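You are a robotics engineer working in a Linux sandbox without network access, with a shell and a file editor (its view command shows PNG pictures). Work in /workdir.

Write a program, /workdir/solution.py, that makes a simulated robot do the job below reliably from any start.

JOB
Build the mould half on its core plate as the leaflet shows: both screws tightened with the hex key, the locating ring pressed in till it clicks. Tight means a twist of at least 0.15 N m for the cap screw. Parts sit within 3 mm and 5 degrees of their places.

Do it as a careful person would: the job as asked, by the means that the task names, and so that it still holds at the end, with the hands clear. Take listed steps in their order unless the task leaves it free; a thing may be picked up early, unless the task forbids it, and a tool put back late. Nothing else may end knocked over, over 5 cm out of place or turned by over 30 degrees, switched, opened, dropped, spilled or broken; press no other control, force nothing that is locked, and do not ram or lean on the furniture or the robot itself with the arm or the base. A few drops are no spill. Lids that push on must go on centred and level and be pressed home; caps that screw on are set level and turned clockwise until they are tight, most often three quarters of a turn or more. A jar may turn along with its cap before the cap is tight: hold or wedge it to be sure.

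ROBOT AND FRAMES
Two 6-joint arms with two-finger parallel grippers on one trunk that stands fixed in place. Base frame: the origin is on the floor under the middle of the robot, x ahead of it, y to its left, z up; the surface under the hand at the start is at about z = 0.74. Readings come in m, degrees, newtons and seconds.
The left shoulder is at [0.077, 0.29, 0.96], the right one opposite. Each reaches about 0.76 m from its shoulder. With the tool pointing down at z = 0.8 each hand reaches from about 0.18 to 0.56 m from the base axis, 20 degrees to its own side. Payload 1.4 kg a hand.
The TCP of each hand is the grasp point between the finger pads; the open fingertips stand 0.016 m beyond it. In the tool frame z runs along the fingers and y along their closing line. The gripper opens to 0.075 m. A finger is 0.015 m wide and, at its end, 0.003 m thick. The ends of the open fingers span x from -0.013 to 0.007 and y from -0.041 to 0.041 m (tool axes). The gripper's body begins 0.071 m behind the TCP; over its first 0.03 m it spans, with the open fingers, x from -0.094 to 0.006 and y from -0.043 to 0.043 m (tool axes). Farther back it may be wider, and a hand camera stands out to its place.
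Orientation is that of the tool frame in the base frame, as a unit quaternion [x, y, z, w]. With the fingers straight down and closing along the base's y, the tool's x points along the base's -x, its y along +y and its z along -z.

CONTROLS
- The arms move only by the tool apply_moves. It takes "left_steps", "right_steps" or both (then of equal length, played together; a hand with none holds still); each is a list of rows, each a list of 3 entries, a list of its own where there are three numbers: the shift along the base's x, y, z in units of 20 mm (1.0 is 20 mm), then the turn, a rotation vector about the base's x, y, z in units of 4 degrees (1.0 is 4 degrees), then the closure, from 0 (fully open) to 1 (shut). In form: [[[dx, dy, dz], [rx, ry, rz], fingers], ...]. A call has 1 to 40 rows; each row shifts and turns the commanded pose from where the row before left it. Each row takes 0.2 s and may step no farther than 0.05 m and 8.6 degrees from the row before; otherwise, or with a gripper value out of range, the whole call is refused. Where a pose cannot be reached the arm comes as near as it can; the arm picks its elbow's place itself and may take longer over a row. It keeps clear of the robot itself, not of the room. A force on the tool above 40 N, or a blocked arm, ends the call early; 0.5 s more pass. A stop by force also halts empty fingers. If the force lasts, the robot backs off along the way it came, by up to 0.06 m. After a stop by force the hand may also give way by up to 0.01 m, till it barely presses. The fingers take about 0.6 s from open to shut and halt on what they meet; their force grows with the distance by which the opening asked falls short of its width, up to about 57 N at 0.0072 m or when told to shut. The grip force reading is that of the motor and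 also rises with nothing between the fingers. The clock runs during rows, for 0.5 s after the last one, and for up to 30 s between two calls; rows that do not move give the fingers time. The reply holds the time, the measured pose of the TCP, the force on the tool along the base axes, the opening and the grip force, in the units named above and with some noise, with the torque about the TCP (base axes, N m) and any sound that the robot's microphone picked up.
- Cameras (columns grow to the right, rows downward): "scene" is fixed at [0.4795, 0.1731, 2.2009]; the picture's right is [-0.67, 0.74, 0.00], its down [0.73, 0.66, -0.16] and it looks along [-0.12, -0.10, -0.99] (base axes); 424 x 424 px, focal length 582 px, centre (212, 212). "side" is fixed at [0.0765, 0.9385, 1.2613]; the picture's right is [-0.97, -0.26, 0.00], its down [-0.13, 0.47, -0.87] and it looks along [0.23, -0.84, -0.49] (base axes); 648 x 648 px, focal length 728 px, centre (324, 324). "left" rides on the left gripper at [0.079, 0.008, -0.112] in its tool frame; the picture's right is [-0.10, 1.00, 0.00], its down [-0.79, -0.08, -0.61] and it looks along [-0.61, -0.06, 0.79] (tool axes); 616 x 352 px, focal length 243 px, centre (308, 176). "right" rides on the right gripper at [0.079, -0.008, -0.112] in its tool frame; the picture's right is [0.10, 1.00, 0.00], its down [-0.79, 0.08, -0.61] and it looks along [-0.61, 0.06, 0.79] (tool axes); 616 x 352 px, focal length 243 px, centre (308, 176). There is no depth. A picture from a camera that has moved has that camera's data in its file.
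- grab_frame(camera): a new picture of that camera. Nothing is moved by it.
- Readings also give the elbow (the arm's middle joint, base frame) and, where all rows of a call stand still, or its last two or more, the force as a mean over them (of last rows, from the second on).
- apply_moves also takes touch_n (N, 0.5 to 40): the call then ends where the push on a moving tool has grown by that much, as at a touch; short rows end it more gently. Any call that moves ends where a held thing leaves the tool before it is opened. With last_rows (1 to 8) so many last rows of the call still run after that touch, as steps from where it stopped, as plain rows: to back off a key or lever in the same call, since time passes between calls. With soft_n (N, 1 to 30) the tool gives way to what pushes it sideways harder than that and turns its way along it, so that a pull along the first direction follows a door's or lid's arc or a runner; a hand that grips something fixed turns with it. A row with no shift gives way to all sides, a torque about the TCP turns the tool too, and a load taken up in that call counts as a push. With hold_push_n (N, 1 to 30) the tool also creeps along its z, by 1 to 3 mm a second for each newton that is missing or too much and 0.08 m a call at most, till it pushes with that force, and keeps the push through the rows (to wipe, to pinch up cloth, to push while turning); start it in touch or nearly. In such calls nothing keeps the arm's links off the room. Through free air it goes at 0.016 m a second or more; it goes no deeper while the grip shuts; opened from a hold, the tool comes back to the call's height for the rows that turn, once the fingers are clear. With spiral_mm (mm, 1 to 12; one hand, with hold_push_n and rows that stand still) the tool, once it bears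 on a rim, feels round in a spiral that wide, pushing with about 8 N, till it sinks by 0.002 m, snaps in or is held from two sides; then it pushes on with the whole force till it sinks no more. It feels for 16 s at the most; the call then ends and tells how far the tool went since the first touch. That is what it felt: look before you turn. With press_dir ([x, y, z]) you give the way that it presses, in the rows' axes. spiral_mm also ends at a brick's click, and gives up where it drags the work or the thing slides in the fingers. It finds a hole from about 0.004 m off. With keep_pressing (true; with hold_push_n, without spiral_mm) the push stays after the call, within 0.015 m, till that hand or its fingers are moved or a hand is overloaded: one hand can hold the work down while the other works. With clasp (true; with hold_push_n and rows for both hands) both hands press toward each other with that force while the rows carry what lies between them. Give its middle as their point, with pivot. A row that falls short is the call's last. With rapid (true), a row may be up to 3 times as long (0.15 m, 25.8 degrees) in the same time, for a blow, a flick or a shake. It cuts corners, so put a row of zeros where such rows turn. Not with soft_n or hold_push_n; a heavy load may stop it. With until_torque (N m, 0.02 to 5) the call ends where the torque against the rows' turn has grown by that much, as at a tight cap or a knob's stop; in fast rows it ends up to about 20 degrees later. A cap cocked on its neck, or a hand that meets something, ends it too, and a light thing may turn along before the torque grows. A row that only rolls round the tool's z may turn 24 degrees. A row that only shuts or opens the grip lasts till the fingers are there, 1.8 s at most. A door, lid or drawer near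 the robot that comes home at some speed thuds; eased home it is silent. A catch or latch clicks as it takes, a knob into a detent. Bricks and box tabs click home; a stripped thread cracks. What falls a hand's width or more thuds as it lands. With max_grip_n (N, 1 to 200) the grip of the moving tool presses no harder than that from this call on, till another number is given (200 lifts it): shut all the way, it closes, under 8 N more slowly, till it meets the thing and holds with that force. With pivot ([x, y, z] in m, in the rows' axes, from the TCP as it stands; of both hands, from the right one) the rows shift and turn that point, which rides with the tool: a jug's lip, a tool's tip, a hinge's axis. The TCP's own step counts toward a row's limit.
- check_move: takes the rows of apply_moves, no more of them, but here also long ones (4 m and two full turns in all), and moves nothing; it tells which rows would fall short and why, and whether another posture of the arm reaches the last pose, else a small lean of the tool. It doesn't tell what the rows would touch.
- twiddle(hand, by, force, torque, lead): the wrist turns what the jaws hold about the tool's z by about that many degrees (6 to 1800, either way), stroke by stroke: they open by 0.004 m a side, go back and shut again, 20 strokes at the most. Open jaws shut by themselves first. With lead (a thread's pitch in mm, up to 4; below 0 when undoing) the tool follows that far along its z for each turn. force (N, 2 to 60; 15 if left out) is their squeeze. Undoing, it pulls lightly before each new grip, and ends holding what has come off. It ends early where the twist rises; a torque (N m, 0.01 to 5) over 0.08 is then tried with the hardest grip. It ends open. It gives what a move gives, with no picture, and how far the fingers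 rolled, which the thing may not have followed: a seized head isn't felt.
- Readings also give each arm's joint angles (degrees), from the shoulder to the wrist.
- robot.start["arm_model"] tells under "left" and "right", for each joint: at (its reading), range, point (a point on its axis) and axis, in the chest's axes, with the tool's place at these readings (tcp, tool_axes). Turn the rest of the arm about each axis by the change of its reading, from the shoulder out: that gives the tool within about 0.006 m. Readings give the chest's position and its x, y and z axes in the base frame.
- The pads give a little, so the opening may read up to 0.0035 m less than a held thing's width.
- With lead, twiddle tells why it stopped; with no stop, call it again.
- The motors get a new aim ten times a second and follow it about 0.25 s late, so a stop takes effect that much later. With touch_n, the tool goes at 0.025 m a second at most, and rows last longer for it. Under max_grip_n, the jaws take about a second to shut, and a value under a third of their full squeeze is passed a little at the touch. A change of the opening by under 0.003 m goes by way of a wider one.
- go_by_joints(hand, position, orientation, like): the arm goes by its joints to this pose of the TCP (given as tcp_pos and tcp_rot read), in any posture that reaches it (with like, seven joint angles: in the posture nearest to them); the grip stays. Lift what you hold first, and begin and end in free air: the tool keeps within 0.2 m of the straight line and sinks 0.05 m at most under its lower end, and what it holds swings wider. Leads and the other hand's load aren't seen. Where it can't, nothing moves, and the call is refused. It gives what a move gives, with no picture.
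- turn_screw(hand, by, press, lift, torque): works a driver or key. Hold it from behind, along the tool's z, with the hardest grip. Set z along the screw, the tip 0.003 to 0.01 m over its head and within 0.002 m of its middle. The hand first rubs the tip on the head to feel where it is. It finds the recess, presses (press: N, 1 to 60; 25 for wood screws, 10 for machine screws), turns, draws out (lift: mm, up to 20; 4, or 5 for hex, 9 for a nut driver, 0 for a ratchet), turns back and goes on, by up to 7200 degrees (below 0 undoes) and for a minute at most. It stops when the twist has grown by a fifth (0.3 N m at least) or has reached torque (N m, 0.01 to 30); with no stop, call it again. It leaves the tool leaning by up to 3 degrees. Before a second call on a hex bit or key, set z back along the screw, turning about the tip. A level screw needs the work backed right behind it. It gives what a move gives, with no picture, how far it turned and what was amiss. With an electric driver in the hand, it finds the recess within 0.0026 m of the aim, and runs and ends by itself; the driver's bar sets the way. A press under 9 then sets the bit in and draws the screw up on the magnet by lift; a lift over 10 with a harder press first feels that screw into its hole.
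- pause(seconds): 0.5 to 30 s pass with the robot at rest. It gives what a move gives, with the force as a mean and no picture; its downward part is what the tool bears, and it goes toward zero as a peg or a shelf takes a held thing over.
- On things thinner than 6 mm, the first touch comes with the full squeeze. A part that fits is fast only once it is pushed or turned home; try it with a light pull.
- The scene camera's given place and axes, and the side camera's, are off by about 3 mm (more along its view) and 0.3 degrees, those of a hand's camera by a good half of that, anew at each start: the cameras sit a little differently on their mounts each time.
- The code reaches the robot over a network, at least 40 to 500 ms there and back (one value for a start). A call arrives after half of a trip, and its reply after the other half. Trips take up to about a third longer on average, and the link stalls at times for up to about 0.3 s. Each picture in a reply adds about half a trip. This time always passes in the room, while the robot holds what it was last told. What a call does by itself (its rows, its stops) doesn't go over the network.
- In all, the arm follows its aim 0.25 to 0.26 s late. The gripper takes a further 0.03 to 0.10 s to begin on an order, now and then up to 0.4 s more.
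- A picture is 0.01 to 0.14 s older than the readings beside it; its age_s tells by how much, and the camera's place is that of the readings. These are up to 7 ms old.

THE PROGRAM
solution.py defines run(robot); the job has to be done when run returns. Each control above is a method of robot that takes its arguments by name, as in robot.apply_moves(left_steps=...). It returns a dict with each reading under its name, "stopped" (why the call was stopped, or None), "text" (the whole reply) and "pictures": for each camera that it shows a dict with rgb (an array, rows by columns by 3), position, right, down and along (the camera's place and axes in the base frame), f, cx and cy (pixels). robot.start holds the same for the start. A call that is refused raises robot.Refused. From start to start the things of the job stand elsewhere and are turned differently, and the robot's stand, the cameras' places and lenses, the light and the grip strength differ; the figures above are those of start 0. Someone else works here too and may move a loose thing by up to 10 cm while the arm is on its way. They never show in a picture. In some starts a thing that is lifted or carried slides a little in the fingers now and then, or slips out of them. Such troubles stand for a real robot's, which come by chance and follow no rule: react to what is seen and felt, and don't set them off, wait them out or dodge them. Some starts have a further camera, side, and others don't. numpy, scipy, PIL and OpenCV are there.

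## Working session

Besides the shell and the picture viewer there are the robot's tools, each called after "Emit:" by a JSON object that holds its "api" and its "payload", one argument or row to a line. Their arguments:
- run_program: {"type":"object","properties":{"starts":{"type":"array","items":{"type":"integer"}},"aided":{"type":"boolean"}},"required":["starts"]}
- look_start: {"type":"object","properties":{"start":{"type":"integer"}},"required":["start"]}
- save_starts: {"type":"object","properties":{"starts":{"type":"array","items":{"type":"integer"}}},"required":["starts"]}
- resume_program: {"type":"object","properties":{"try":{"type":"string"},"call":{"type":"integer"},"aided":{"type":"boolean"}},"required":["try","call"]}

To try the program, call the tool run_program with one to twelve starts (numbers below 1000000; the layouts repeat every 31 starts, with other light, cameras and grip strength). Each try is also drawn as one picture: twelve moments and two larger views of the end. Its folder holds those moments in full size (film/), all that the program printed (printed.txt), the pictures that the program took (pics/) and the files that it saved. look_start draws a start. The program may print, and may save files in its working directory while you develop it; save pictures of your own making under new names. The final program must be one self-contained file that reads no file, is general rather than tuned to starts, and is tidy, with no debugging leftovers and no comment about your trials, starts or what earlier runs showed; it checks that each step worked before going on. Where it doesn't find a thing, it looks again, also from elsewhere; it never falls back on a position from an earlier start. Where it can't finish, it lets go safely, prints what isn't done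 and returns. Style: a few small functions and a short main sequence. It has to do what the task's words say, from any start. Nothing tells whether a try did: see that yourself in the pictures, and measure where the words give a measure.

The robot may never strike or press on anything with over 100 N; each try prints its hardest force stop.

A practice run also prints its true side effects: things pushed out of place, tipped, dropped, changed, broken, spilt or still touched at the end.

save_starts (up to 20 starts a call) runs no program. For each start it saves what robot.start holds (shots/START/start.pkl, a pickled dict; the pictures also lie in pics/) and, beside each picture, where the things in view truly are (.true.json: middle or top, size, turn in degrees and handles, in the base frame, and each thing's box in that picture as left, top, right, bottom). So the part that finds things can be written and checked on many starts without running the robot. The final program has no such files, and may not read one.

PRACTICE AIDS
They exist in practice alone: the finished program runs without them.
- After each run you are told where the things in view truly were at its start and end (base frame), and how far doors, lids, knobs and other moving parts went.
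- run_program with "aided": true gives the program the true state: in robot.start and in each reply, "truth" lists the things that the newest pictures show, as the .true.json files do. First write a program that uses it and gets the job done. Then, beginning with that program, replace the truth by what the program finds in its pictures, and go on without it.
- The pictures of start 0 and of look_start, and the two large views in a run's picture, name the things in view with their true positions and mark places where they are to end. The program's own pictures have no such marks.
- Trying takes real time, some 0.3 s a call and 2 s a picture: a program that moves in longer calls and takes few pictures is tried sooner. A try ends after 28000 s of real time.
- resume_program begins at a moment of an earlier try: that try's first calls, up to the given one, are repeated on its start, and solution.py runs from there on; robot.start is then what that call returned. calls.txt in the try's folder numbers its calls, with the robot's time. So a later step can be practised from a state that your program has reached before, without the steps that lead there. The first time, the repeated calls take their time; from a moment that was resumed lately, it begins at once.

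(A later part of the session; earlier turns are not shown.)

```bash
cd /workdir && cat src/b_vision.py src/c_belief.py
```

```text
# ---------------------------------------------------------------- pictures

class Picture:
    """A camera's picture. Pixels are complex numbers; poses are given in the camera's axes."""

    def __init__(self, data):
        self.rgb = np.asarray(data['rgb'])
        self.focal, self.centre = data['f'], complex(data['cx'] - 0.5, data['cy'] - 0.5)
        self.told = shift(*np.multiply(data['position'], 1000))
        axes = np.transpose([data['right'], data['down'], data['along']])
        self.told[:3, :3] = Rotation.from_matrix(axes).as_matrix()
        image = cv2.GaussianBlur(self.rgb.astype('f4'), (0, 0), 0.5)
        self.slopes = [cv2.Scharr(image, -1, 1 - i, i, scale=1 / 32) for i in (0, 1)]
        across, down = self.slopes
        xx, yy, xy = (cv2.transform(p, np.ones((1, 3))) for p in (across * across, down * down, across * down))
        self.tensor = cv2.merge([xx - yy, 2 * xy, xx + yy])
        self.grain = 3 + 4 * float(np.quantile(self.tensor[::4, ::4, 2], 0.4))
        self.white = np.full(3, 150.0)
        self.fields, self.blockers, self.unexplained = {}, [], np.ones(self.rgb.shape[:2], 'u1')

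    def pixels(self, points):
        return self.centre + (points[..., X] + 1j * points[..., Y]) * (self.focal / np.maximum(points[..., Z], 1))

    def inside(self, pixels, border=3):
        rows, columns = self.rgb.shape[:2]
        return (abs(pixels.real - columns / 2) < columns / 2 - border) & (abs(pixels.imag - rows / 2) < rows / 2 - border)

    def trace(self, pose, edges):
        """The pixels of edge points, and their ways in pixels per mm."""
        points = carry(pose, edges[:, :3])
        pixels = self.pixels(points)
        return pixels, self.pixels(points + rotate(pose, edges[:, 3:6])) - pixels

    def field(self, blur):
        """Each pixel's doubled edge direction, long on clear edges that stand out from those around."""
        if blur not in self.fields:
            tensor = cv2.GaussianBlur(self.tensor, (0, 0), blur)
            field = tensor[..., :2] / -(tensor[..., 2:] + self.grain / blur)
            self.fields[blur] = (field - 0.7 * cv2.blur(field, (17, 17))) * self.unexplained[..., None]
        return self.fields[blur]

    def cover(self, shape, pose, only_edges=False):
        """Leaves what a known shape covers, or only its edges, out of further searches."""
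        if only_edges:
            for pixel in self.trace(pose, shape.facing(inv(pose)[:3, 3], 4000))[0]:
                cv2.circle(self.unexplained, (round(pixel.real), round(pixel.imag)), 1, 0, -1)
        for corners in [] if only_edges else shape.solids:
            points = carry(pose, corners)
            if points[:, Z].max() > 30:
                pixels = self.pixels(np.maximum(points, (-np.inf, -np.inf, 10)))
                cv2.fillConvexPoly(self.unexplained, cv2.convexHull(np.c_[pixels.real, pixels.imag].round().astype('i4')), 0)
        for field in self.fields.values():
            field[self.unexplained == 0] = 0

    def colours(self, points, skip=None):
        """The colours at those of the points that are in view."""
        pixels = self.pixels(points[self.unblocked(points, skip)]).round()
        return self.rgb[pixels.imag.astype(int), pixels.real.astype(int)].astype('f4')

    def agreement(self, poses, edges, blur):
        """How well the picture's edges run along the given ones, for each pose."""
        scores = []
        for some in np.array_split(poses.astype('f4'), 1 + len(poses) * len(edges) // 30000):
            pixels, ways = self.trace(some, edges.astype('f4'))
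            seen = sample(self.field(blur), pixels, cv2.INTER_NEAREST).view('c8')[..., 0]
            scores.append((seen * ways.conj() / (ways + 1e-9)).real.mean(-1))
        return np.concatenate(scores)

    def unblocked(self, points, skip=None):
        """Which points are in view, hidden by nothing that is known."""
        pixels = self.pixels(points)
        free = self.inside(pixels) & (points[:, Z] > 20)
        for owner, shape, back, margin, frame in self.blockers:
            near = free & (pixels.real > frame[0]) & (pixels.real < frame[1])
            near &= (pixels.imag > frame[2]) & (pixels.imag < frame[3])
            if owner is not skip and near.any():
                free[near] = ~shape.hides(back[:3, 3], carry(back, points[near]), margin)
        return free

    def block(self, owner, shape, pose, margin):
        pixels = self.pixels(carry(pose, shape.corners))
        frame = pixels.real.min() - 9, pixels.real.max() + 9, pixels.imag.min() - 9, pixels.imag.max() + 9
        self.blockers.append((owner, shape, inv(pose), margin, frame))

    def outline(self, shape, pose, skip=None, count=900):
        """The visible edge points of a shape, and their share of those that face the camera."""
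        edges = shape.facing(inv(pose)[:3, 3], count)
        free = self.unblocked(carry(pose, edges[:, :3]), skip)
        return edges[free], free.sum() / max(len(free), 1)

    def nearest_edges(self, pixels, normals, reach):
        """How far along each normal an edge lies, and how clear it is (0 to 1)."""
        steps = np.arange(-reach - 0.5, reach + 0.6, 0.5)
        across, down = (sample(s, pixels[:, None] + normals[:, None] * steps, cv2.INTER_CUBIC) for s in self.slopes)
        cos, sin = normals.real[:, None, None].astype('f4'), normals.imag[:, None, None].astype('f4')
        steep, askew = (np.sqrt(np.einsum('ijk,ijk->ij', s, s)) for s in (across * cos + down * sin, down * cos - across * sin))
        before, here, after = steep[:, :-2], steep[:, 1:-1], steep[:, 2:]
        peaks = (here >= before) & (here > after) & (here > 1.8 * askew[:, 1:-1])
        best = np.arange(len(pixels)), (peaks * np.sqrt(here) * np.exp(-(steps[1:-1] / reach) ** 2)).argmax(1)
        before, here, after, found = before[best], here[best], after[best], peaks[best]
        between = found * 0.25 * (before - after) / np.minimum(before - 2 * here + after, -1e-6)
        return steps[best[1] + 1] + between, found * here ** 2 / (here ** 2 + self.grain)

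    def leverage(self, pose, edges):
        """Edge pixels, normals, pixels per mm along them, and how a twist moves them along the normals."""
        pixels, ways = self.trace(pose, edges)
        normals = 1j * ways / (abs(ways) + 1e-9)
        outward = ((pixels - self.centre) * normals.conj()).real / self.focal
        depth = carry(pose, edges[:, :3])[:, Z:]
        pull = (np.c_[normals.real, normals.imag, -outward] * self.focal / depth) @ pose[:3, :3]
        return pixels, normals, abs(ways), np.c_[pull, np.cross(edges[:, :3], pull) * RAD]

    def search(self, pose, edges, spread):
        """The twist, among those likely under a covariance, that best lays the edges on the picture's."""
        root = np.linalg.cholesky(spread)
        doubt = np.quantile(norm(self.leverage(pose, edges)[3] @ root, axis=1), 0.8)
        best, scale = np.zeros((1, 6)), 1.5
        while doubt * scale > 1.2:
            count = int(np.clip(8 * (doubt * scale) ** 2, 120, 2500))
            tries = np.r_[best, np.resize(best, (count, 6)) + scale * RANDOM.normal(size=(count, 6)) @ root.T]
            score = self.agreement(pose @ twist(tries), edges, 2.0 if doubt * scale > 6 else 1.0)
            score -= 0.002 * ((tries @ inv(root).T) ** 2).sum(1)
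            best, scale = tries[np.argsort(-score)[:max(3, count // 60)]], scale * 0.55
        return best[0]

    def match(self, shape, pose, spread, skip=None):
        """Fits a shape near a pose of a given covariance; None if too little of it is in view."""
        edges, share = self.outline(shape, pose, skip)
        if len(edges) < 25:
            return None
        step, prior = self.search(pose, edges[:130], spread), inv(spread)
        if norm(step) > 3:
            edges, share = self.outline(shape, pose @ twist(step), skip)
            if len(edges) < 25:
                return None
        for reach in (3.5, 2.5, 1.5, 1.5):
            pixels, normals, length, lever = self.leverage(pose @ twist(step), edges)
            offsets, clear = self.nearest_edges(pixels, normals, reach)
            change = np.zeros(6)
            for _ in range(3):
                miss = offsets - lever @ change
                weight = 1.5 * clear * np.minimum(length, 1.5) / (1 + (3 * miss / reach) ** 2) ** 2
                gain = lever.T * weight @ lever
                change = np.linalg.solve(gain + prior, lever.T @ (weight * offsets) - prior @ step)
            step = step + change
        support = np.average(clear * (abs(miss) < 0.8), weights=length)
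        return Match(step, gain, support, share, step @ prior @ step)


def sample(image, pixels, method):
    return cv2.remap(image, pixels.real.astype('f4'), pixels.imag.astype('f4'), method)


Match = collections.namedtuple('Match', 'step gain support share surprise')


# ---------------------------------------------------------------- what is believed

class Belief:
    """The joint covariance of all unknowns."""

    def __init__(self):
        self.unknowns, self.cov = [], np.zeros((0, 0))

    def correct(self, jacobian, spread, step, gain):
        link = self.cov @ jacobian.T @ inv(spread)
        self.cov -= link @ (spread - inv(inv(spread) + gain)) @ link.T
        self.cov = (self.cov + self.cov.T) / 2
        steps = (link @ step).reshape(-1, 6)
        for unknown, numbers, pose in zip(self.unknowns, steps, twist(steps)):
            unknown.nudge(numbers, pose)


class Unknown:
    """Six estimated numbers."""

    def __init__(self, belief, sigma, value=0.0):
        self.belief, self.value = belief, np.zeros(6) + value
        self.slots = slice(len(belief.cov), len(belief.cov) + 6)
        belief.unknowns.append(self)
        belief.cov = np.pad(belief.cov, (0, 6))
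        self.doubt(spread_of(sigma))

    def doubt(self, spread, keep=1.0):
        """Keeps so much of what is known and adds new uncertainty."""
        cov, keep = self.belief.cov, np.ones(6) * keep
        self.value *= keep
        cov[self.slots] *= keep[:, None]
        cov[:, self.slots] *= keep
        cov[self.slots, self.slots] += spread

    def nudge(self, numbers, _):
        self.value += numbers


class Frame(Unknown):
    """An estimated pose, relative to a parent or to the robot's base frame."""

    def __init__(self, belief, sigma, local, parent=None):
        super().__init__(belief, sigma)
        self.local, self.parent = local, parent

    def nudge(self, _, pose):
        self.local = self.local @ pose

    @property
    def pose(self):
        return self.parent.pose @ self.local if self.parent else self.local

    def jacobian(self):
        matrix = self.parent.jacobian() if self.parent else np.zeros((6, len(self.belief.cov)))
        matrix[:, self.slots] = adjoint(self.pose)
        return matrix

    def relative_to(self, other):
        """How the unknowns move this frame, in its own axes, against another one."""
        return adjoint(inv(self.pose)) @ (self.jacobian() - (other.jacobian() if other else 0))

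    def attach(self, parent):
        """Gives it another parent, where it is."""
        matrix, cov = self.relative_to(parent), self.belief.cov
        cov[self.slots] = matrix @ cov
        cov[:, self.slots] = cov @ matrix.T
        self.local, self.parent = inv(parent.pose) @ self.pose if parent else self.pose, parent

    def rebase(self, axes):
        """Gives it other axes, where it is."""
        matrix, cov = adjoint(inv(axes)), self.belief.cov
        cov[self.slots] = matrix @ cov[self.slots]
        cov[:, self.slots] = cov[:, self.slots] @ matrix.T
        self.local = self.local @ axes

    def put(self, parent, local, spread):
        self.parent, self.local = parent, local
        self.doubt(spread, keep=0)


class Thing(Frame):
    """A thing of the job. Its holes are those on the rack and the core plate in which it may stand."""

    def __init__(self, belief, name, kind):
        super().__init__(belief, np.ones(6), np.eye(4))
        self.name, self.kind, self.shape = name, kind, kind.shape
        self.lost, self.fallen, self.fitted = True, False, False
        self.seen, self.match, self.holes = None, None, {}
        self.round = abs(self.shape.size[X] - self.shape.size[Y]) < 0.1
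        self.flat = self.shape.size[X] > 8 * self.shape.top
        self.symmetries = turn(Z, np.arange(0, 360, 15 if self.round else 180))

    @property
    def known(self):
        return not self.lost and getattr(self.parent, 'known', True)

    @property
    def upright(self):
        return self.pose[Z, Z] > 0.9

    def lose(self):
        """It may have fallen anywhere near its last place."""
        self.attach(None)
        self.lost = self.fallen = True

    def sits(self, base, seat, slack=2.5):
        """Whether it is in a seat, at most so far above its floor."""
        x, y, z = (self.local - seat)[:3, 3]
        return not self.lost and self.parent is base and np.hypot(x, y) < 2.5 and z < slack

    def resting(self, attitude):
        """Its pose on a level at the origin."""
        return shift(z=-carry(attitude, self.shape.corners)[:, Z].min()) @ attitude

    def rests(self, toppled):
        """The ways in which it may rest on a level; the things from the rack cannot stand."""
        attitudes = [np.eye(4), *(self.kind.falls if toppled else ())]
        return [self.resting(attitude) for attitude in attitudes[self.name in RACK_PLACES:]]


# ---------------------------------------------------------------- the arms' geometry

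JOINT_AXES = Z, Y, Y, Y, X, Z
JOINT_STEPS = shift(), shift(20), shift(z=264), shift(-60, 0, 245), shift(z=74), shift()
JOINT_LOW, JOINT_HIGH = np.array([-125, -60, 14, -88, -88, -118]), np.array([125, 118, 170, 88, 88, 118])
WRIST_TO_TCP = shift(44.3, 0, 166.2)
OPENING = 75.0


def links(joints):
    """The poses of the six joints and of the tool, from the shoulder."""
    poses = [np.eye(4)]
    for axis, step, angle in zip(JOINT_AXES, JOINT_STEPS, np.moveaxis(joints, -1, 0)):
        poses.append(poses[-1] @ step @ turn(axis, angle))
    return poses[1:] + [poses[-1] @ WRIST_TO_TCP]


def solve(pose):
    """The joint angles for tool poses given from the shoulder."""
    x, y, z = np.moveaxis((pose @ inv(WRIST_TO_TCP))[..., :3, 3], -1, 0)
    swing = np.arctan2(y, x)
    axes = turn(Z, -swing / RAD) @ pose
    pitch = np.arctan2(axes[..., X, Z], axes[..., Z, Z]) % (2 * np.pi)
    out, up = np.hypot(x, y) - 74 * np.sin(pitch) - 20, z - 74 * np.cos(pitch)
    upper, lower = 264, np.hypot(245, 60)
    bend = np.arccos(np.clip((out ** 2 + up ** 2 - upper ** 2 - lower ** 2) / (2 * upper * lower), -1, 1))
    lean = np.arctan2(out, up) - np.arctan2(lower * np.sin(bend), upper + lower * np.cos(bend))
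    elbow = bend + np.arctan2(60, 245)
    wrist = -np.arcsin(np.clip(axes[..., Y, Z], -1, 1)), np.arctan2(axes[..., Y, X], axes[..., Y, Y])
    return np.stack([swing, lean, elbow, pitch - lean - elbow, *wrist], -1) / RAD


def screws(poses):
    """The twist that a degree of each joint gives."""
    return np.transpose([adjoint(pose)[:, 3 + axis] for pose, axis in zip(poses, JOINT_AXES)])


def weight_torques(joints):
    """The torques of the arm's own weight, in N m."""
    poses = np.array(links(joints)[:6])
    places = poses[:, :3, 3]
    middles = (places + np.r_[places[1:], carry(poses[5], np.array([[0, 0, 140]]))]) / 2
    masses = np.array([0, 1.5, 1.0, 0.47, 0.4, 0.7])
    moments = np.cross([masses[i:] @ (middles[i:] - places[i]) for i in range(6)], [0, 0, -9.81e-3])
    return (moments * poses[range(6), :3, JOINT_AXES]).sum(1)


@functools.lru_cache(maxsize=None)
def gripper_shape(opening):
    """The fingers and the gripper's body in tool axes, with the edges that the hand's camera sees."""
    profile = [(16, -7.5, 2.7), (13.5, -9.5, 3.2), (4, -16, 5), (-8, -24, 7.7), (-25, -36, 13.8), (-55, -68, 25.5)]
    solids, marks = [], []
    for side in BOTH:
        rings = [[(x, side * (opening / 2 + y), z) for x, y in ((back, 0), (back, thick), (6, thick), (6, 0))]
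                 for z, back, thick in profile]
        solids += [(np.vstack(rings[:4]), []), (np.vstack(rings[3:]), [])]
        marks += [line(a[2], b[2]) for a, b in zip(rings, rings[1:])]
        rear = [(x, side * (opening / 2 + y), z) for x, y, z in FINGER_REAR]
        marks += [line(a, b) for a, b in zip(rear, rear[1:])]
    solids += [(box(100, max(opening + 52, 90), -101, -55, -44)[0], [])]
    return Shape(solids, marks)


FINGER_REAR = [(0, 0.6, 19), (-8, 1.2, 19), (-18, 2.3, 17), (-40, 2.3, -18)]


class Tool:
    """Where a gripper truly is: the joint readings with their estimated errors."""
    PLAY = np.array([0.11, 0.03, 0.03, 0.06, 0.06, 0.06])

    def __init__(self, belief, side):
        self.shoulder = shift(60, 300 * side, 960)
        self.base = Frame(belief, (20, 4, 3, 0.4, 0.6, 0.1), self.shoulder @ turn(Y, -0.8))
        self.offset = Unknown(belief, (1.2, 0.9, 0.9, 3.5, 2.2, 3))
        self.sag = Unknown(belief, (0.001, 0.03, 0.04, 0.15, 0.2, 0.2), (0, 0.04, 0.09, 0.35, 0.5, 0.3))
        self.play = Unknown(belief, self.PLAY)
        self.joints = self.torques = np.zeros(6)
        self.known = None, None

    def read(self, joints):
        keep = 0.9 * np.exp(-abs(joints - self.joints) / (0.5, 8, 8, 8, 2, 2))
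        stretch = np.exp((22 - joints[2]) / 12) * np.array([0, 1, -2, 1, 0, 0]) * np.sqrt(1 - keep[2] ** 2)
        self.play.doubt(spread_of(self.PLAY * np.sqrt(1 - keep ** 2)) + np.outer(stretch, stretch), keep)
        self.joints, self.torques = joints, weight_torques(joints)

    def anchor(self):
        """However wrong the angles are, the fingertips begin within some millimetres of where they are read."""
        jacobian, gain = adjoint(inv(self.pose)) @ self.jacobian(), np.diag([1, 1, 1, 0, 0, 0]) / 7 ** 2
        spread, miss = jacobian @ self.base.belief.cov @ jacobian.T, gap(self.pose, self.shoulder @ links(self.joints)[-1])
        self.base.belief.correct(jacobian, spread, inv(inv(spread) + gain) @ gain @ miss, gain)

    def links(self):
        joints = self.joints + self.offset.value + self.sag.value * self.torques + self.play.value
        if not np.array_equal(joints, self.known[0]):
            self.known = joints, np.array(links(joints))
        return self.base.pose @ self.known[1]

    @property
    def pose(self):
        return self.links()[-1]

    def jacobian(self):
        matrix, twists = self.base.jacobian(), screws(self.links())
        matrix[:, self.offset.slots] = matrix[:, self.play.slots] = twists
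        matrix[:, self.sag.slots] = twists * self.torques
        return matrix

    def errors(self, joints):
        return self.offset.value + self.sag.value * weight_torques(joints) + self.play.value

    def pose_at(self, joints):
        return self.base.pose @ links(joints + self.errors(joints))[-1]

    def joints_for(self, poses):
        """The joint readings at which the tool truly has these poses, which lie near each other."""
        joints = solve(inv(self.base.pose) @ poses)
        return joints - self.errors(np.median(joints.reshape(-1, 6), 0) - self.offset.value)
```

```bash
cd /workdir && cat src/d_find.py; sed -n 1,237p src/a_geometry.py
```

```text
# ---------------------------------------------------------------- finding things

def flat(points):
    return points[..., X] + 1j * points[..., Y]


def on_plane(picture, camera, pixels, height):
    """Where the rays through pixels meet a level, as x + iy."""
    slant = (pixels - picture.centre) / picture.focal
    rays = rotate(camera, np.c_[slant.real, slant.imag, np.ones(len(slant))])
    return flat(camera[:3, 3]) + flat(rays) * (height - camera[Z, 3]) / np.minimum(rays[:, Z], -1e-3)


def worth_searching(spots, camera, margin):
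    """Which spots on the table lie within the arms' reach and are not seen at a grazing angle."""
    reach = np.minimum(abs(spots - 60 - 300j), abs(spots - 60 + 300j))
    steep = abs(spots - flat(camera[:3, 3])) < 1.3 * (camera[Z, 3] - TABLE) + margin
    return (reach < 750 + margin) & (spots.real > -150) & (steep | (camera[Z, 3] > TABLE + 550))


def edge_pixels(picture, camera, blur, margin):
    """Pixels on clear edges over the table that no known thing explains, and their directions."""
    field, power = picture.field(blur).view('c8')[..., 0], picture.tensor[..., 2]
    rows, columns = np.nonzero((abs(field) > 0.35) & (power > picture.grain / 2))
    pixels, ways = columns + 1j * rows, np.exp(0.5j * np.angle(field[rows, columns]))
    beside = [map_coordinates(power, (p.imag, p.real), order=1) for p in (pixels + 1j * ways, pixels - 1j * ways)]
    spots = on_plane(picture, camera, pixels, TABLE)
    keep = (power[rows, columns] > np.maximum(*beside)) & worth_searching(spots, camera, margin)
    return pixels[keep], ways[keep]


def table_colour(picture, camera):
    spots = shift(RANDOM.uniform(170, 800, 1500), RANDOM.uniform(-650, 650, 1500), TABLE)[:, :3, 3]
    colours = np.r_[picture.colours(carry(inv(camera), spots)), [(150, 150, 150)]]
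    return np.quantile(colours, 0.65, axis=0)


def looks_like(picture, thing, pose):
    """Whether the colours at a pose, taken against the table's, are those of a thing; None if glare hides them."""
    if thing.name in ('leaflet', 'rack'):
        return True
    colours = picture.colours(carry(pose, thing.shape.body), thing)
    colours = colours[colours.max(1) < 235] / picture.white
    if len(colours) < 15:
        return None if thing.kind.hue else True
    hue, saturation, value = cv2.cvtColor(colours.astype('f4')[None], cv2.COLOR_RGB2HSV)[0].T
    if thing.kind.hue:
        tinted = saturation > 0.4
        if tinted.mean() < 0.3:
            return None if np.median(value) > 1.1 else False
        return bool(abs(np.median((hue[tinted] - thing.kind.hue + 180) % 360) - 180) < 10)
    if thing.name in ('spacer block', 'cap screw'):
        around = picture.colours(carry(pose, 1.7 * thing.shape.edges[:200, :3] - 0.7 * thing.shape.corners.mean(0)))
        light = np.quantile(around / picture.white, 0.75) if thing.lost and len(around) and not thing.round else 1
        return bool(np.mean((value < 0.7 * light) & (saturation * value < 0.15)) > 0.5)
    if thing.name == 'ejector pin':
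        return bool(np.mean(saturation * np.minimum(value, 0.5) < 0.15) > 0.5)
    return bool(np.mean((saturation < 0.3) & (value > 0.2)) > 0.5)


def lay_on_edges(picture, camera, anchors, size):
    """Places and yaws that lay some level edge of a thing on some edge in the picture."""
    pixels, ways = edge_pixels(picture, camera, 2.0 if size > 100 else 1.0, size)
    some = RANDOM.permutation(np.repeat(np.arange(len(pixels)), int(2 + size / 6)))[:120000]
    anchors, pixels = RANDOM.choice(anchors, len(some)), pixels[some]
    spots, ahead = (on_plane(picture, camera, p, TABLE + anchors[:, Z])
                    for p in (pixels, pixels + ways[some] * RANDOM.choice(BOTH, len(some))))
    yaws = np.angle((ahead - spots) / flat(anchors[:, 3:]))
    return spots - np.exp(1j * yaws) * flat(anchors), yaws


def guesses(picture, camera, shape, rest, borne, count=10):
    """The likeliest poses of a shape that rests in a given way; borne tells where its middle may be."""
    edges = shape.facing(carry(inv(rest), np.array([[0, 40, 2000]]))[0], 1500)
    level = edges[abs(rotate(rest, edges[:, 3:6])[:, Z]) < 0.15]
    straight = abs(level[:, 3:6]).max(1) == 1
    level = level[straight] if straight.mean() > 0.15 else level
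    spots, yaws = lay_on_edges(picture, camera, np.c_[carry(rest, level[:, :3]), rotate(rest, level[:, 3:6])],
                               shape.size.max())
    middles = spots + np.exp(1j * yaws) * flat(carry(rest, shape.solids[0]).mean(0))
    sensible = worth_searching(spots, camera, shape.size.max() / 2) & borne(np.c_[middles.real, middles.imag])
    if shape is KINDS['leaflet'].shape:
        behind = ((flat(camera[:3, 3]) - spots) / np.exp(1j * yaws)).real / (camera[Z, 3] - TABLE)
        sensible &= (np.cos(yaws - np.angle(spots)) > 0.7) & (abs(spots) > 400) & (behind < 0.38)
    spots, yaws = spots[sensible], yaws[sensible]
    if not len(spots):
        return []
    rounds = ((level[:14], 2.0, len(spots) // 6 + 9, 0), (edges[:50], 2.0, 500, 0), (edges[:150], 2.0, 100, 4),
              (edges[:150], 1.3, 50, 2), (edges[:200], 1.0, 100, 0))
    for points, blur, keep, jitter in rounds:
        poses = shift(spots.real, spots.imag, TABLE) @ turn(Z, yaws / RAD) @ rest
        best = np.argsort(-picture.agreement(inv(camera) @ poses, points, blur))
        if keep <= 100:
            best = best[np.sort(np.unique(np.round(spots[best] / 5), return_index=True)[1])]
        spots, yaws, poses = spots[best[:keep]], yaws[best[:keep]], poses[best[:keep]]
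        if jitter:
            noise = jitter * RANDOM.normal(size=(3, 8, len(spots))) * np.sign(np.arange(8))[:, None]
            spots, yaws = (spots + noise[0] + 1j * noise[1]).ravel(), (yaws + noise[2] * 2 / shape.size.max()).ravel()
    return poses[~np.tril(abs(spots[:, None] - spots) < 12, -1).any(1)][:count]

"""Builds the mould half on its core plate.

One filter keeps the places of all things and the errors of both arms, from edges
in the pictures. Lengths are in mm, angles in degrees, poses are 4 x 4 matrices.
"""
import collections
import functools
import itertools

import cv2
import numpy as np
from numpy.linalg import inv, norm
from scipy.ndimage import map_coordinates
from scipy.spatial import ConvexHull
from scipy.spatial.transform import Rotation

X, Y, Z = range(3)
BOTH = (1, -1)
RAD = np.pi / 180
TABLE = 740.0
RANDOM = np.random.default_rng(0)


class Trouble(Exception):
    """A step did not work."""


class Moved(Trouble):
    """Things do not stand as they were thought to."""


class Stopped(Trouble):
    """A move ended early."""


# ---------------------------------------------------------------- poses

def shift(x=0.0, y=0.0, z=0.0):
    pose = np.zeros(np.broadcast(x, y, z).shape + (4, 4)) + np.eye(4)
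    pose[..., X, 3], pose[..., Y, 3], pose[..., Z, 3] = x, y, z
    return pose


def turn(axis, degrees):
    angle = np.radians(degrees)
    pose = np.zeros(angle.shape + (4, 4)) + np.eye(4)
    i, j = (axis + 1) % 3, (axis + 2) % 3
    pose[..., i, i] = pose[..., j, j] = np.cos(angle)
    pose[..., j, i], pose[..., i, j] = np.sin(angle), -np.sin(angle)
    return pose


def twist(step):
    """The pose for a shift and a rotation vector."""
    step = np.asarray(step, float)
    pose = shift(*step[..., :3].T)
    pose[..., :3, :3] = Rotation.from_rotvec(step[..., 3:] * RAD).as_matrix()
    return pose


def gap(start, end):
    """The shift and rotation vector that lead from one pose to another, in the first one's axes."""
    step = inv(start) @ end
    return np.concatenate([step[..., :3, 3], Rotation.from_matrix(step[..., :3, :3]).as_rotvec() / RAD], -1)


def adjoint(pose):
    """Carries small twists from a pose's own axes into its parent's."""
    x, y, z = pose[:3, 3] * RAD
    matrix = np.zeros((6, 6))
    matrix[:3, :3] = matrix[3:, 3:] = pose[:3, :3]
    matrix[:3, 3:] = [[0, -z, y], [z, 0, -x], [-y, x, 0]] @ pose[:3, :3]
    return matrix


def spread_of(sigma, about=np.eye(4)):
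    """The covariance of a pose that may be shifted along and turned about some axes, given in its own."""
    return adjoint(about) @ np.diag(np.square(sigma)) @ adjoint(about).T


def level_axes(pose):
    """The base frame's axes at a pose's origin, in the pose's own axes."""
    return inv(pose) @ shift(*pose[:3, 3])


def rotate(pose, vectors):
    return vectors @ pose[..., :3, :3].swapaxes(-1, -2)


def carry(pose, points):
    return rotate(pose, points) + pose[..., None, :3, 3]


# ---------------------------------------------------------------- shapes
# An edge point is a row: place, direction, and the radius of the rod whose outline it is.

def line(start, end, radius=0.0):
    way = np.subtract(end, start, dtype=float)
    count = max(1, round(norm(way)))
    places = start + np.outer((np.arange(count) + 0.5) / count, way)
    return np.c_[places, np.tile([*way / norm(way), radius], (count, 1))]


def circle(x, y, z, radius, count=None):
    angle = np.linspace(0, 2 * np.pi, count or round(6.3 * radius), endpoint=False)
    cos, sin, zero = np.cos(angle), np.sin(angle), 0 * angle
    return np.c_[x + radius * cos, y + radius * sin, z + zero, -sin, cos, zero, zero]


def holes(spots, z, radius):
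    return [circle(x, y, z, radius) for x, y in spots]


def box(length, width, low, high, x=0.0, y=0.0):
    """A solid: its corners and its edges."""
    corners = np.array([(x + i * length / 2, y + j * width / 2, z) for i in BOTH for j in BOTH for z in (low, high)])
    return corners, [line(a, b) for a, b in itertools.combinations(corners, 2) if np.sum(a != b) == 1]


def rounded(solid, radius):
    """A box grown all round by a radius; only its outline shows."""
    ways = np.array([way for way in itertools.product((-1, 0, 1), repeat=3) if any(way)])
    corners = solid[0][:, None] + radius * ways / norm(ways, axis=1, keepdims=True)
    return corners.reshape(-1, 3), [edge + np.eye(7)[6] * side * radius for edge in solid[1] for side in BOTH]


def rod(radius, low, high, x=0.0, y=0.0):
    corners = np.vstack([circle(x, y, z, radius, 12)[:, :3] for z in (low, high)])
    sides = [line((x, y, low), (x, y, high), side * radius) for side in BOTH]
    return corners, sides + [circle(x, y, z, radius) for z in (low, high)]


class Shape:
    """Convex solids with further edges drawn on them; the origin is the middle of the foot."""

    def __init__(self, solids, marks=()):
        self.solids = [np.array(corners, float) for corners, _ in solids]
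        self.corners = np.vstack(self.solids)
        self.size, self.top = np.ptp(self.corners, axis=0), self.corners[:, Z].max()
        edges = [edge for _, some in solids for edge in some] + list(marks)
        self.edges = np.random.default_rng(0).permutation(np.vstack(edges))
        self.body = RANDOM.dirichlet(np.full(len(self.solids[0]), 2 / len(self.solids[0])), 150) @ self.solids[0]
        self.body[::2, Z] = self.solids[0][:, Z].max()
        planes = [np.unique(ConvexHull(c).equations.round(4), axis=0) for c in self.solids]
        self.planes = np.stack([np.resize(p, (max(map(len, planes)), 4)) for p in planes], 1).astype('f4')

    def hides(self, eye, points, margin):
        """Which points this shape, grown by a margin, hides from an eye (all in its own axes)."""
        slope = self.planes[..., :3] @ (points - eye).T.astype('f4') + 1e-9
        reach = (margin - self.planes @ np.r_[eye, 1]).astype('f4')[..., None] / slope
        enters, leaves = np.where(slope < 0, reach, 0).max(0), np.where(slope > 0, reach, 1).min(0)
        return (enters < leaves).any(0)

    def facing(self, eye, count):
        """Of so many edge points, those that the shape turns to an eye."""
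        edges = self.edges[:count].copy()
        aside = np.cross(edges[:, 3:6], edges[:, :3] - eye)
        room = (aside ** 2).sum(1) - edges[:, 6] ** 2
        edges[:, :3] += aside * (edges[:, 6] / np.sqrt(np.maximum(room, 1)))[:, None]
        return edges[(room > edges[:, 6] ** 2) & ~self.hides(eye, edges[:, :3], -0.1)]


CENTRE = [(0, 0)]
CAVITIES = [(17 * i, 16 * j) for i in BOTH for j in BOTH]
GUIDES = [(46 * i, 0) for i in BOTH]
PILLARS = [(74 * i, 18 * j) for i in BOTH for j in BOTH]
THREADS = [(74 * i, 0) for i in BOTH]


def leaflet_shape():
    """A sheet with a printed grid; it leans back along x from its lower edge."""
    def spot(up, across, back=0):
        return up * 0.5 + back, 210 - across, up * 0.866 + 2
    steps = np.linspace(0, 304, 12)
    strips = [([spot(up, across, back) for up in pair for across in (0, 420) for back in (0, 0.1)], [])
              for pair in zip(steps, steps[1:])]
    rows = [line(spot(up, 0), spot(up, 420)) for up in (0, 98, 187, 273, 304)]
    sides = [line(spot(0, across), spot(304, across)) for across in (0, 420)]
    columns = [line(spot(98, across), spot(273, across)) for across in (88, 168, 249, 330)]
    return Shape(strips, rows + 2 * sides + columns)


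# hue: the middle of a coloured thing's hues; seats: where it goes on the core plate; gates: the heights over
# its seat at which it enters a hole; falls: how it may lie after a fall.
Kind = collections.namedtuple('Kind', 'shape hue pinches seats gates falls', defaults=(None, (), (), (), ()))
# Where the fingers may take a thing: its width there, the height of their tips, the tool's yaw and shifts.
Pinch = collections.namedtuple('Pinch', 'width height yaw offsets', defaults=(0, (0,)))


def seats(spots, z):
    return [shift(x, y, z) for x, y in spots]


def plate(length, height, marks, hue, level, gate):
    pinch = Pinch(56, 0.8, 0, (0, 12, -12, 25, -25, 40, -40))
    return Kind(Shape([box(length, 56, 0, height)], marks), hue, [pinch], seats(CENTRE, level), [gate])


def bolt(head, shank, neck, top, hue, places, gates):
    lying = turn(Y, 90 - (head - shank) / neck / RAD)
    return Kind(Shape([rod(head, neck, top), rod(shank, 1.6, neck)]), hue, [Pinch(12, top - 11.5)], places, gates, [lying])


KINDS = {
    'leaflet': Kind(leaflet_shape()),
    'core plate': Kind(Shape([box(180, 90, 0, 24)] + [rod(3.9, 24, 83.5, *s) for s in GUIDES]
                             + [rod(3.9, 24, 93.5, *s) for s in PILLARS],
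                             holes(CAVITIES, 24, 11.2) + holes(CENTRE, 24, 3) + holes(THREADS, 24, 3.6))),
    'rack': Kind(Shape([box(210, 80, 0, 36, 90, 24)])),
    'clamp plate': plate(180, 12, holes(PILLARS + THREADS, 12, 4.6) + holes(CENTRE, 12, 19.1), None, 86, 8),
    'pin retainer': plate(116, 12, holes(GUIDES, 12, 4) + holes(CAVITIES + CENTRE, 12, 6.2), 2, 60, 24),
    'ejector plate': plate(116, 9, holes(GUIDES, 9, 4.1), 222, 72, 12),
    'support plate': plate(116, 10, holes(GUIDES, 10, 4) + holes(CAVITIES + CENTRE, 10, 3.15), None, 24, 60),
    'spacer block': Kind(Shape([box(24, 56, 0, 62)], [circle(0, y, z, 4.1) for y in (-18, 0, 18) for z in (0, 62)]), None,
                         [Pinch(56, 42), Pinch(24, 46, 90)], seats(THREADS, 24), [70], [turn(Y, 90), turn(X, 90)]),
    'locating ring': Kind(Shape([rod(18, 0, 11)], holes(CENTRE, 11, 8.4)), 42, [Pinch(36, 2)], seats(CENTRE, 93), [5]),
    'core insert': Kind(Shape([rod(10.8, 15.3, 22.6), rod(8.6, 0, 15.3)], holes(CENTRE, 22.6, 3.8) + holes(CENTRE, 0, 3.1)),
                        22, [Pinch(22, 12.5), Pinch(18, -1)], seats(CAVITIES, 1), [23, 15.5], [turn(Y, 82), turn(Y, 180)]),
    'return spring': Kind(Shape([rod(9.6, 0, 26)], holes(CENTRE, 26, 4.6) + holes(CENTRE, 0, 4.6)), 45,
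                          [Pinch(19, 8)], seats(GUIDES, 34), [50], [turn(Y, 90)]),
    'sprue puller': bolt(5.7, 2.85, 51, 57, 44, seats(CENTRE, 15), [57, 50, 19]),
    'ejector pin': bolt(5.6, 2.85, 63, 69, None, seats(CAVITIES, 3), [69, 62, 31, 21]),
    'cap screw': bolt(6.1, 3.6, 81.2, 88.9, None, seats(THREADS, 23.5), [74.5, 62.5]),
    'hex key': Kind(Shape([rounded(box(61.7, 8, 74.6, 84), 4), rod(3.2, 1, 70.6)]), 18,
                    [Pinch(16, 64, 0, (0, -10)), Pinch(70, 69, 90)], (), [30], [turn(X, 86.5)]),
}
RACK_PLACES = {'ejector pin': seats([(0, 0), (45, 0), (90, 0), (135, 0)], 6), 'sprue puller': seats([(180, 0)], 6),
               'cap screw': seats([(22.5, 48), (67.5, 48)], 6), 'hex key': seats([(140, 48)], 6)}


def joined(items):
    """One shape from several with their poses."""
    return Shape([(carry(pose, corners), []) for shape, pose in items for corners in shape.solids],
                 [np.c_[carry(pose, shape.edges[:, :3]), rotate(pose, shape.edges[:, 3:6]), shape.edges[:, 6]]
                  for shape, pose in items])
```

```bash
cd /workdir && cat dev.py x_main.py x_short.py cs.py ls.py; cat sm.sh sm2.sh; cat smoke.py
```

```text
import pickle, sys, time, traceback, os
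np.set_printoptions(precision=2, suppress=True, linewidth=200)
cv2.setNumThreads(1)
class Rec:
    """dev: records all calls"""
    def __init__(s, robot):
        s.r = robot; s.start = robot.start; s.Refused = robot.Refused; s.f = open('rec.pkl', 'wb'); s.n = 0; s.truth = robot.start.get('truth')
        pickle.dump(('start', {}, robot.start), s.f)
    def __getattr__(s, name):
        def call(**kw):
            out = getattr(s.r, name)(**kw); s.n += 1
            pickle.dump((name, kw, out), s.f); s.f.flush()
            if out.get('truth'): s.truth = out['truth']
            if s.n > CAP[0]: raise KeyboardInterrupt
            return out
        return call
def devrun(main):
    look = World.look
    def noted(w, arm=None, *a, **k):
        p = look(w, arm, *a, **k); cam = arm.camera if arm else w.overhead
        with open('views.pkl', 'ab') as f:
            pickle.dump((REC[0].n, arm and arm.name, arm and (arm.opening, inv(cam.pose) @ arm.tool.pose), cam.pose, [(t.name, inv(cam.pose) @ t.pose, bool(arm and t is arm.held), t.seen, t.match and t.match[2:], getattr(t.parent, 'name', None)) for t in w.known()]), f)
        return p
    World.look = noted
    def run(robot):
        keep = sys.stdout; sys.stdout = open('out.txt', 'w', buffering=1); t = time.time(); r = REC[0] = Rec(robot)
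        try: main(r)
        except BaseException: traceback.print_exc(file=sys.stdout)
        print('END calls', r.n, 'real %.0f cpu %.0f' % (time.time() - t, time.process_time()))
        sys.stdout = keep
    return run
REC = [None]; CAP = [1400]
def log(*a):
    print('[%d]' % (REC[0].n if REC[0] else 0), *a)
def save_state(w, step):
    U = w.belief.unknowns; ref = lambda p: None if p is None else ('tool', [a.tool for a in w.arms].index(p)) if isinstance(p, Tool) else ('u', U.index(p))
    d = dict(step=step, cov=w.belief.cov, spots=w.spots, arms=[{k: getattr(a, k) for k in ('aim', 'closure', 'bias')} | dict(held=ref(a.held), hold=a.hold and tuple(a.hold)) for a in w.arms],
             U=[{k: (ref(v) if k == 'parent' else {ref(b): s for b, s in v.items()} if k == 'holes' else v) for k, v in vars(u).items() if k in ('value', 'local', 'parent', 'lost', 'fallen', 'fitted', 'holes')} for u in U])
    pickle.dump(d, open('state_%02d_%d.pkl' % (step, REC[0].n), 'wb'))
def load_state(w, d):
    U = w.belief.unknowns; de = lambda r: r and (w.arms[r[1]].tool if r[0] == 'tool' else U[r[1]])
    w.belief.cov, w.spots = d['cov'], d['spots']
    for u, s in zip(U, d['U']): vars(u).update({k: (de(v) if k == 'parent' else {de(b): x for b, x in v.items()} if k == 'holes' else v) for k, v in s.items()})
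    for a, s in zip(w.arms, d['arms']): vars(a).update(s); a.held = de(a.held); a.hold = a.hold and Grip(*a.hold)
STATE = None
_persist = persist; STEP = [0]
def persist(w, *a):
    STEP[0] += 1
    if STATE and STEP[0] <= STATE['step']:
        if STEP[0] == 1: load_state(w, STATE)
        return True
    log('=== STEP', STEP[0], a[0].__name__, a[1] if len(a) > 1 and isinstance(a[1], str) else '', 't=%.0f' % max(x.reply['time'] for x in w.arms))
    ok = _persist(w, *a); save_state(w, STEP[0]); return ok
run = devrun(run)
STACK = ('spacer block', 'clamp plate', 'cap screw')
"""cs.py: caches the calls of runs without pictures -> calls(run)"""
from rp import *
def calls(run):
    f=f'/workdir/runs/{run}/lite.pkl'
    if not os.path.exists(f):
        pickle.dump([(n,kw,{k:v for k,v in o.items() if k!='pictures'}) for n,kw,o in load(run)],open(f,'wb'))
    return pickle.load(open(f,'rb'))
def core(o):
    return next(([round(t['centre'][0]*1e3),round(t['centre'][1]*1e3),round(t['yaw'])] for t in o.get('truth') or [] if t['name']=='core plate'),None)
if __name__=='__main__':
    C=calls(sys.argv[1])
    for i in range(int(sys.argv[2]),int(sys.argv[3])+1):
        n,kw,o=C[i]; a='left' if 'left_steps' in kw or kw.get('camera')=='left' else 'right'
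        print(i,n[:4],len(kw.get(a+'_steps',[])),{k:v for k,v in kw.items() if 'steps' not in k and k!='camera'} or '',o.get('time'),o.get('stopped') or '',o.get(a+'_ft_force',''),o.get(a+'_moment',''),o.get('heard',''),core(o) or '')
from rp import *
def load_state(w, d):
    U = w.belief.unknowns; de = lambda r: r and (w.arms[r[1]].tool if r[0] == 'tool' else U[r[1]])
    w.belief.cov, w.spots = d['cov'], d['spots']
    for u, s in zip(U, d['U']): vars(u).update({k: (de(v) if k == 'parent' else {de(b): x for b, x in v.items()} if k == 'holes' else v) for k, v in s.items()})
    for a, s in zip(w.arms, d['arms']): vars(a).update(s); a.held = de(a.held); a.hold = a.hold and Grip(*a.hold)
def stateworld(run,k):
    w=World(Fake(next(load(run))[2])); load_state(w,pickle.load(open(glob.glob('/workdir/runs/%s/state_%02d*'%(run,k))[0],'rb'))); return w
python build.py; (python smoke.py $(seq 0 15) > /tmp/s1 2>&1 & python smoke.py $(seq 16 30) > /tmp/s2 2>&1; wait); cat /tmp/s1 /tmp/s2 | grep -v "^[0-9]* \[\] calls.*\] \[\] False" | cut -c1-200 | head -30; cat /tmp/s1 /tmp/s2 | wc -l
cat /tmp/s1 /tmp/s2 | sed "s/'//g; s/ \[\]//g; s/ False//" | sed -E 's/(\.[0-9])[0-9]+/\1/g'| cut -c1-170
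"""kinematic smoke test: perfect arm, no pictures"""
from tw import *
import traceback
class Refused(Exception): pass
class Kin:
    Refused=Refused
    def __init__(s,w):
        s.w=w; s.start=w.robot.start; s.o=dict(s.start); s.P={a.name:a.tool.shoulder@links(a.aim)[-1] for a in w.arms}; s.t=s.n=s.pics=s.turns=0; s.worst=0; s.low=9999
    def apply_moves(s,**kw):
        s.n+=1; s.o['stopped']=None; s.o['text']=''; s.o['heard']='click'
        for a in s.w.arms:
            rows=kw.get(a.name+'_steps')
            if rows:
                assert len(rows)<=40; P=s.P[a.name]; s.t+=.5+.2*len(rows)
                for d,r,c in rows:
                    if norm(d)*20>50 or norm(r)*4>8.6: raise Refused('row too long %.0f %.1f %s'%(norm(d)*20,norm(r)*4,[f.name for f in traceback.extract_stack()[-5:-1]]))
                    P[:3,3]+=np.multiply(d,20); P[:3,:3]=Rotation.from_rotvec(np.multiply(r,4*RAD)).as_matrix()@P[:3,:3]
                    q=solve(inv(a.tool.shoulder)@P); over=np.maximum(JOINT_LOW+(0,0,2,0,0,0)-q,q-JOINT_HIGH)
                    if over.max()>s.worst: s.worst=over.max(); s.where=(over.argmax(),[f.name for f in traceback.extract_stack()[-6:-2]])
                s.o[a.name+'_tcp_pos']=P[:3,3]/1e3; s.o[a.name+'_tcp_rot']=Rotation.from_matrix(P[:3,:3]).as_quat()
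                s.o[a.name+'_gripper_width']=(G[0].width-1 if c==1 else (1-c)*75)/1e3
        if 'until_torque' in kw:
            s.turns+=1
            if s.turns%6==5: s.o['stopped']='torque'; s.o['left_moment']=s.o['right_moment']=[0,0,.5]
            else: s.o['left_moment']=s.o['right_moment']=[0,0,0]
        s.o['time']=s.t
        return dict(s.o)
G=[None]; _take=lib.take
def take(arm,thing,grip,*a): G[0]=grip; return _take(arm,thing,grip,*a)
_dn=lib.shove
def dn(w,p):
    if not _dn(w,p): return False
    d=[l for l in L if l[0]=='shove'][-1][4]; p.local=shift(*d*(1-13/norm(d)))@p.local; p.lost=False; return True
lib.shove=dn
lib.is_in=lambda *a:True
lib.land=lambda arm,foot: arm.follow(arm.straight(foot@inv(arm.held.local),3))
lib.take=take; L=[]; lib.log=lambda *a:L.append(a)
for n in map(int,sys.argv[1:]) if sys.argv[1:] else range(31):
    w=truthworld(n); w.spots=np.array(w.spots); L.clear()
    for t in w.missing():
        if t is not w.leaflet: t.put(None,table_stops(w,t,w.terrain(),t.rests(False))[0],np.eye(6)); t.lost=False
    w.robot=r=Kin(w)
    def look(arm=None,*a,**k):
        r.pics+=1
        for t in w.things: t.seen=True; t.lost=t.lost and t is w.leaflet; t.match=Match(np.zeros(6),None,1,1,0)
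    w.look=look; lib.World=lambda r:w; t0=time.time()
    import io,contextlib; b=io.StringIO()
    with contextlib.redirect_stdout(b): run(r)
    print(n,[x[:50] for x in dict.fromkeys(b.getvalue().split('\n')) if x and 'is built' not in x],'calls',r.n+r.pics,'relays',sum('RELAY' in str(l[-1]) for l in L),[l[3] if l[0]=='stroke' else l[2][0]+l[3].replace(' ','')[4:] for l in L if l[0]=='stroke' or l[:2]==('plan','hex key')],[l[:4] for l in L if l[0] in('  route','  PRICE','shove')][:3],r.worst>1 and (round(r.worst),r.where),flush=True)
    if os.environ.get('V'):
        for l in L:
            if l[0] in ('plan','shove','  route','  PRICE'): print(*l)
```

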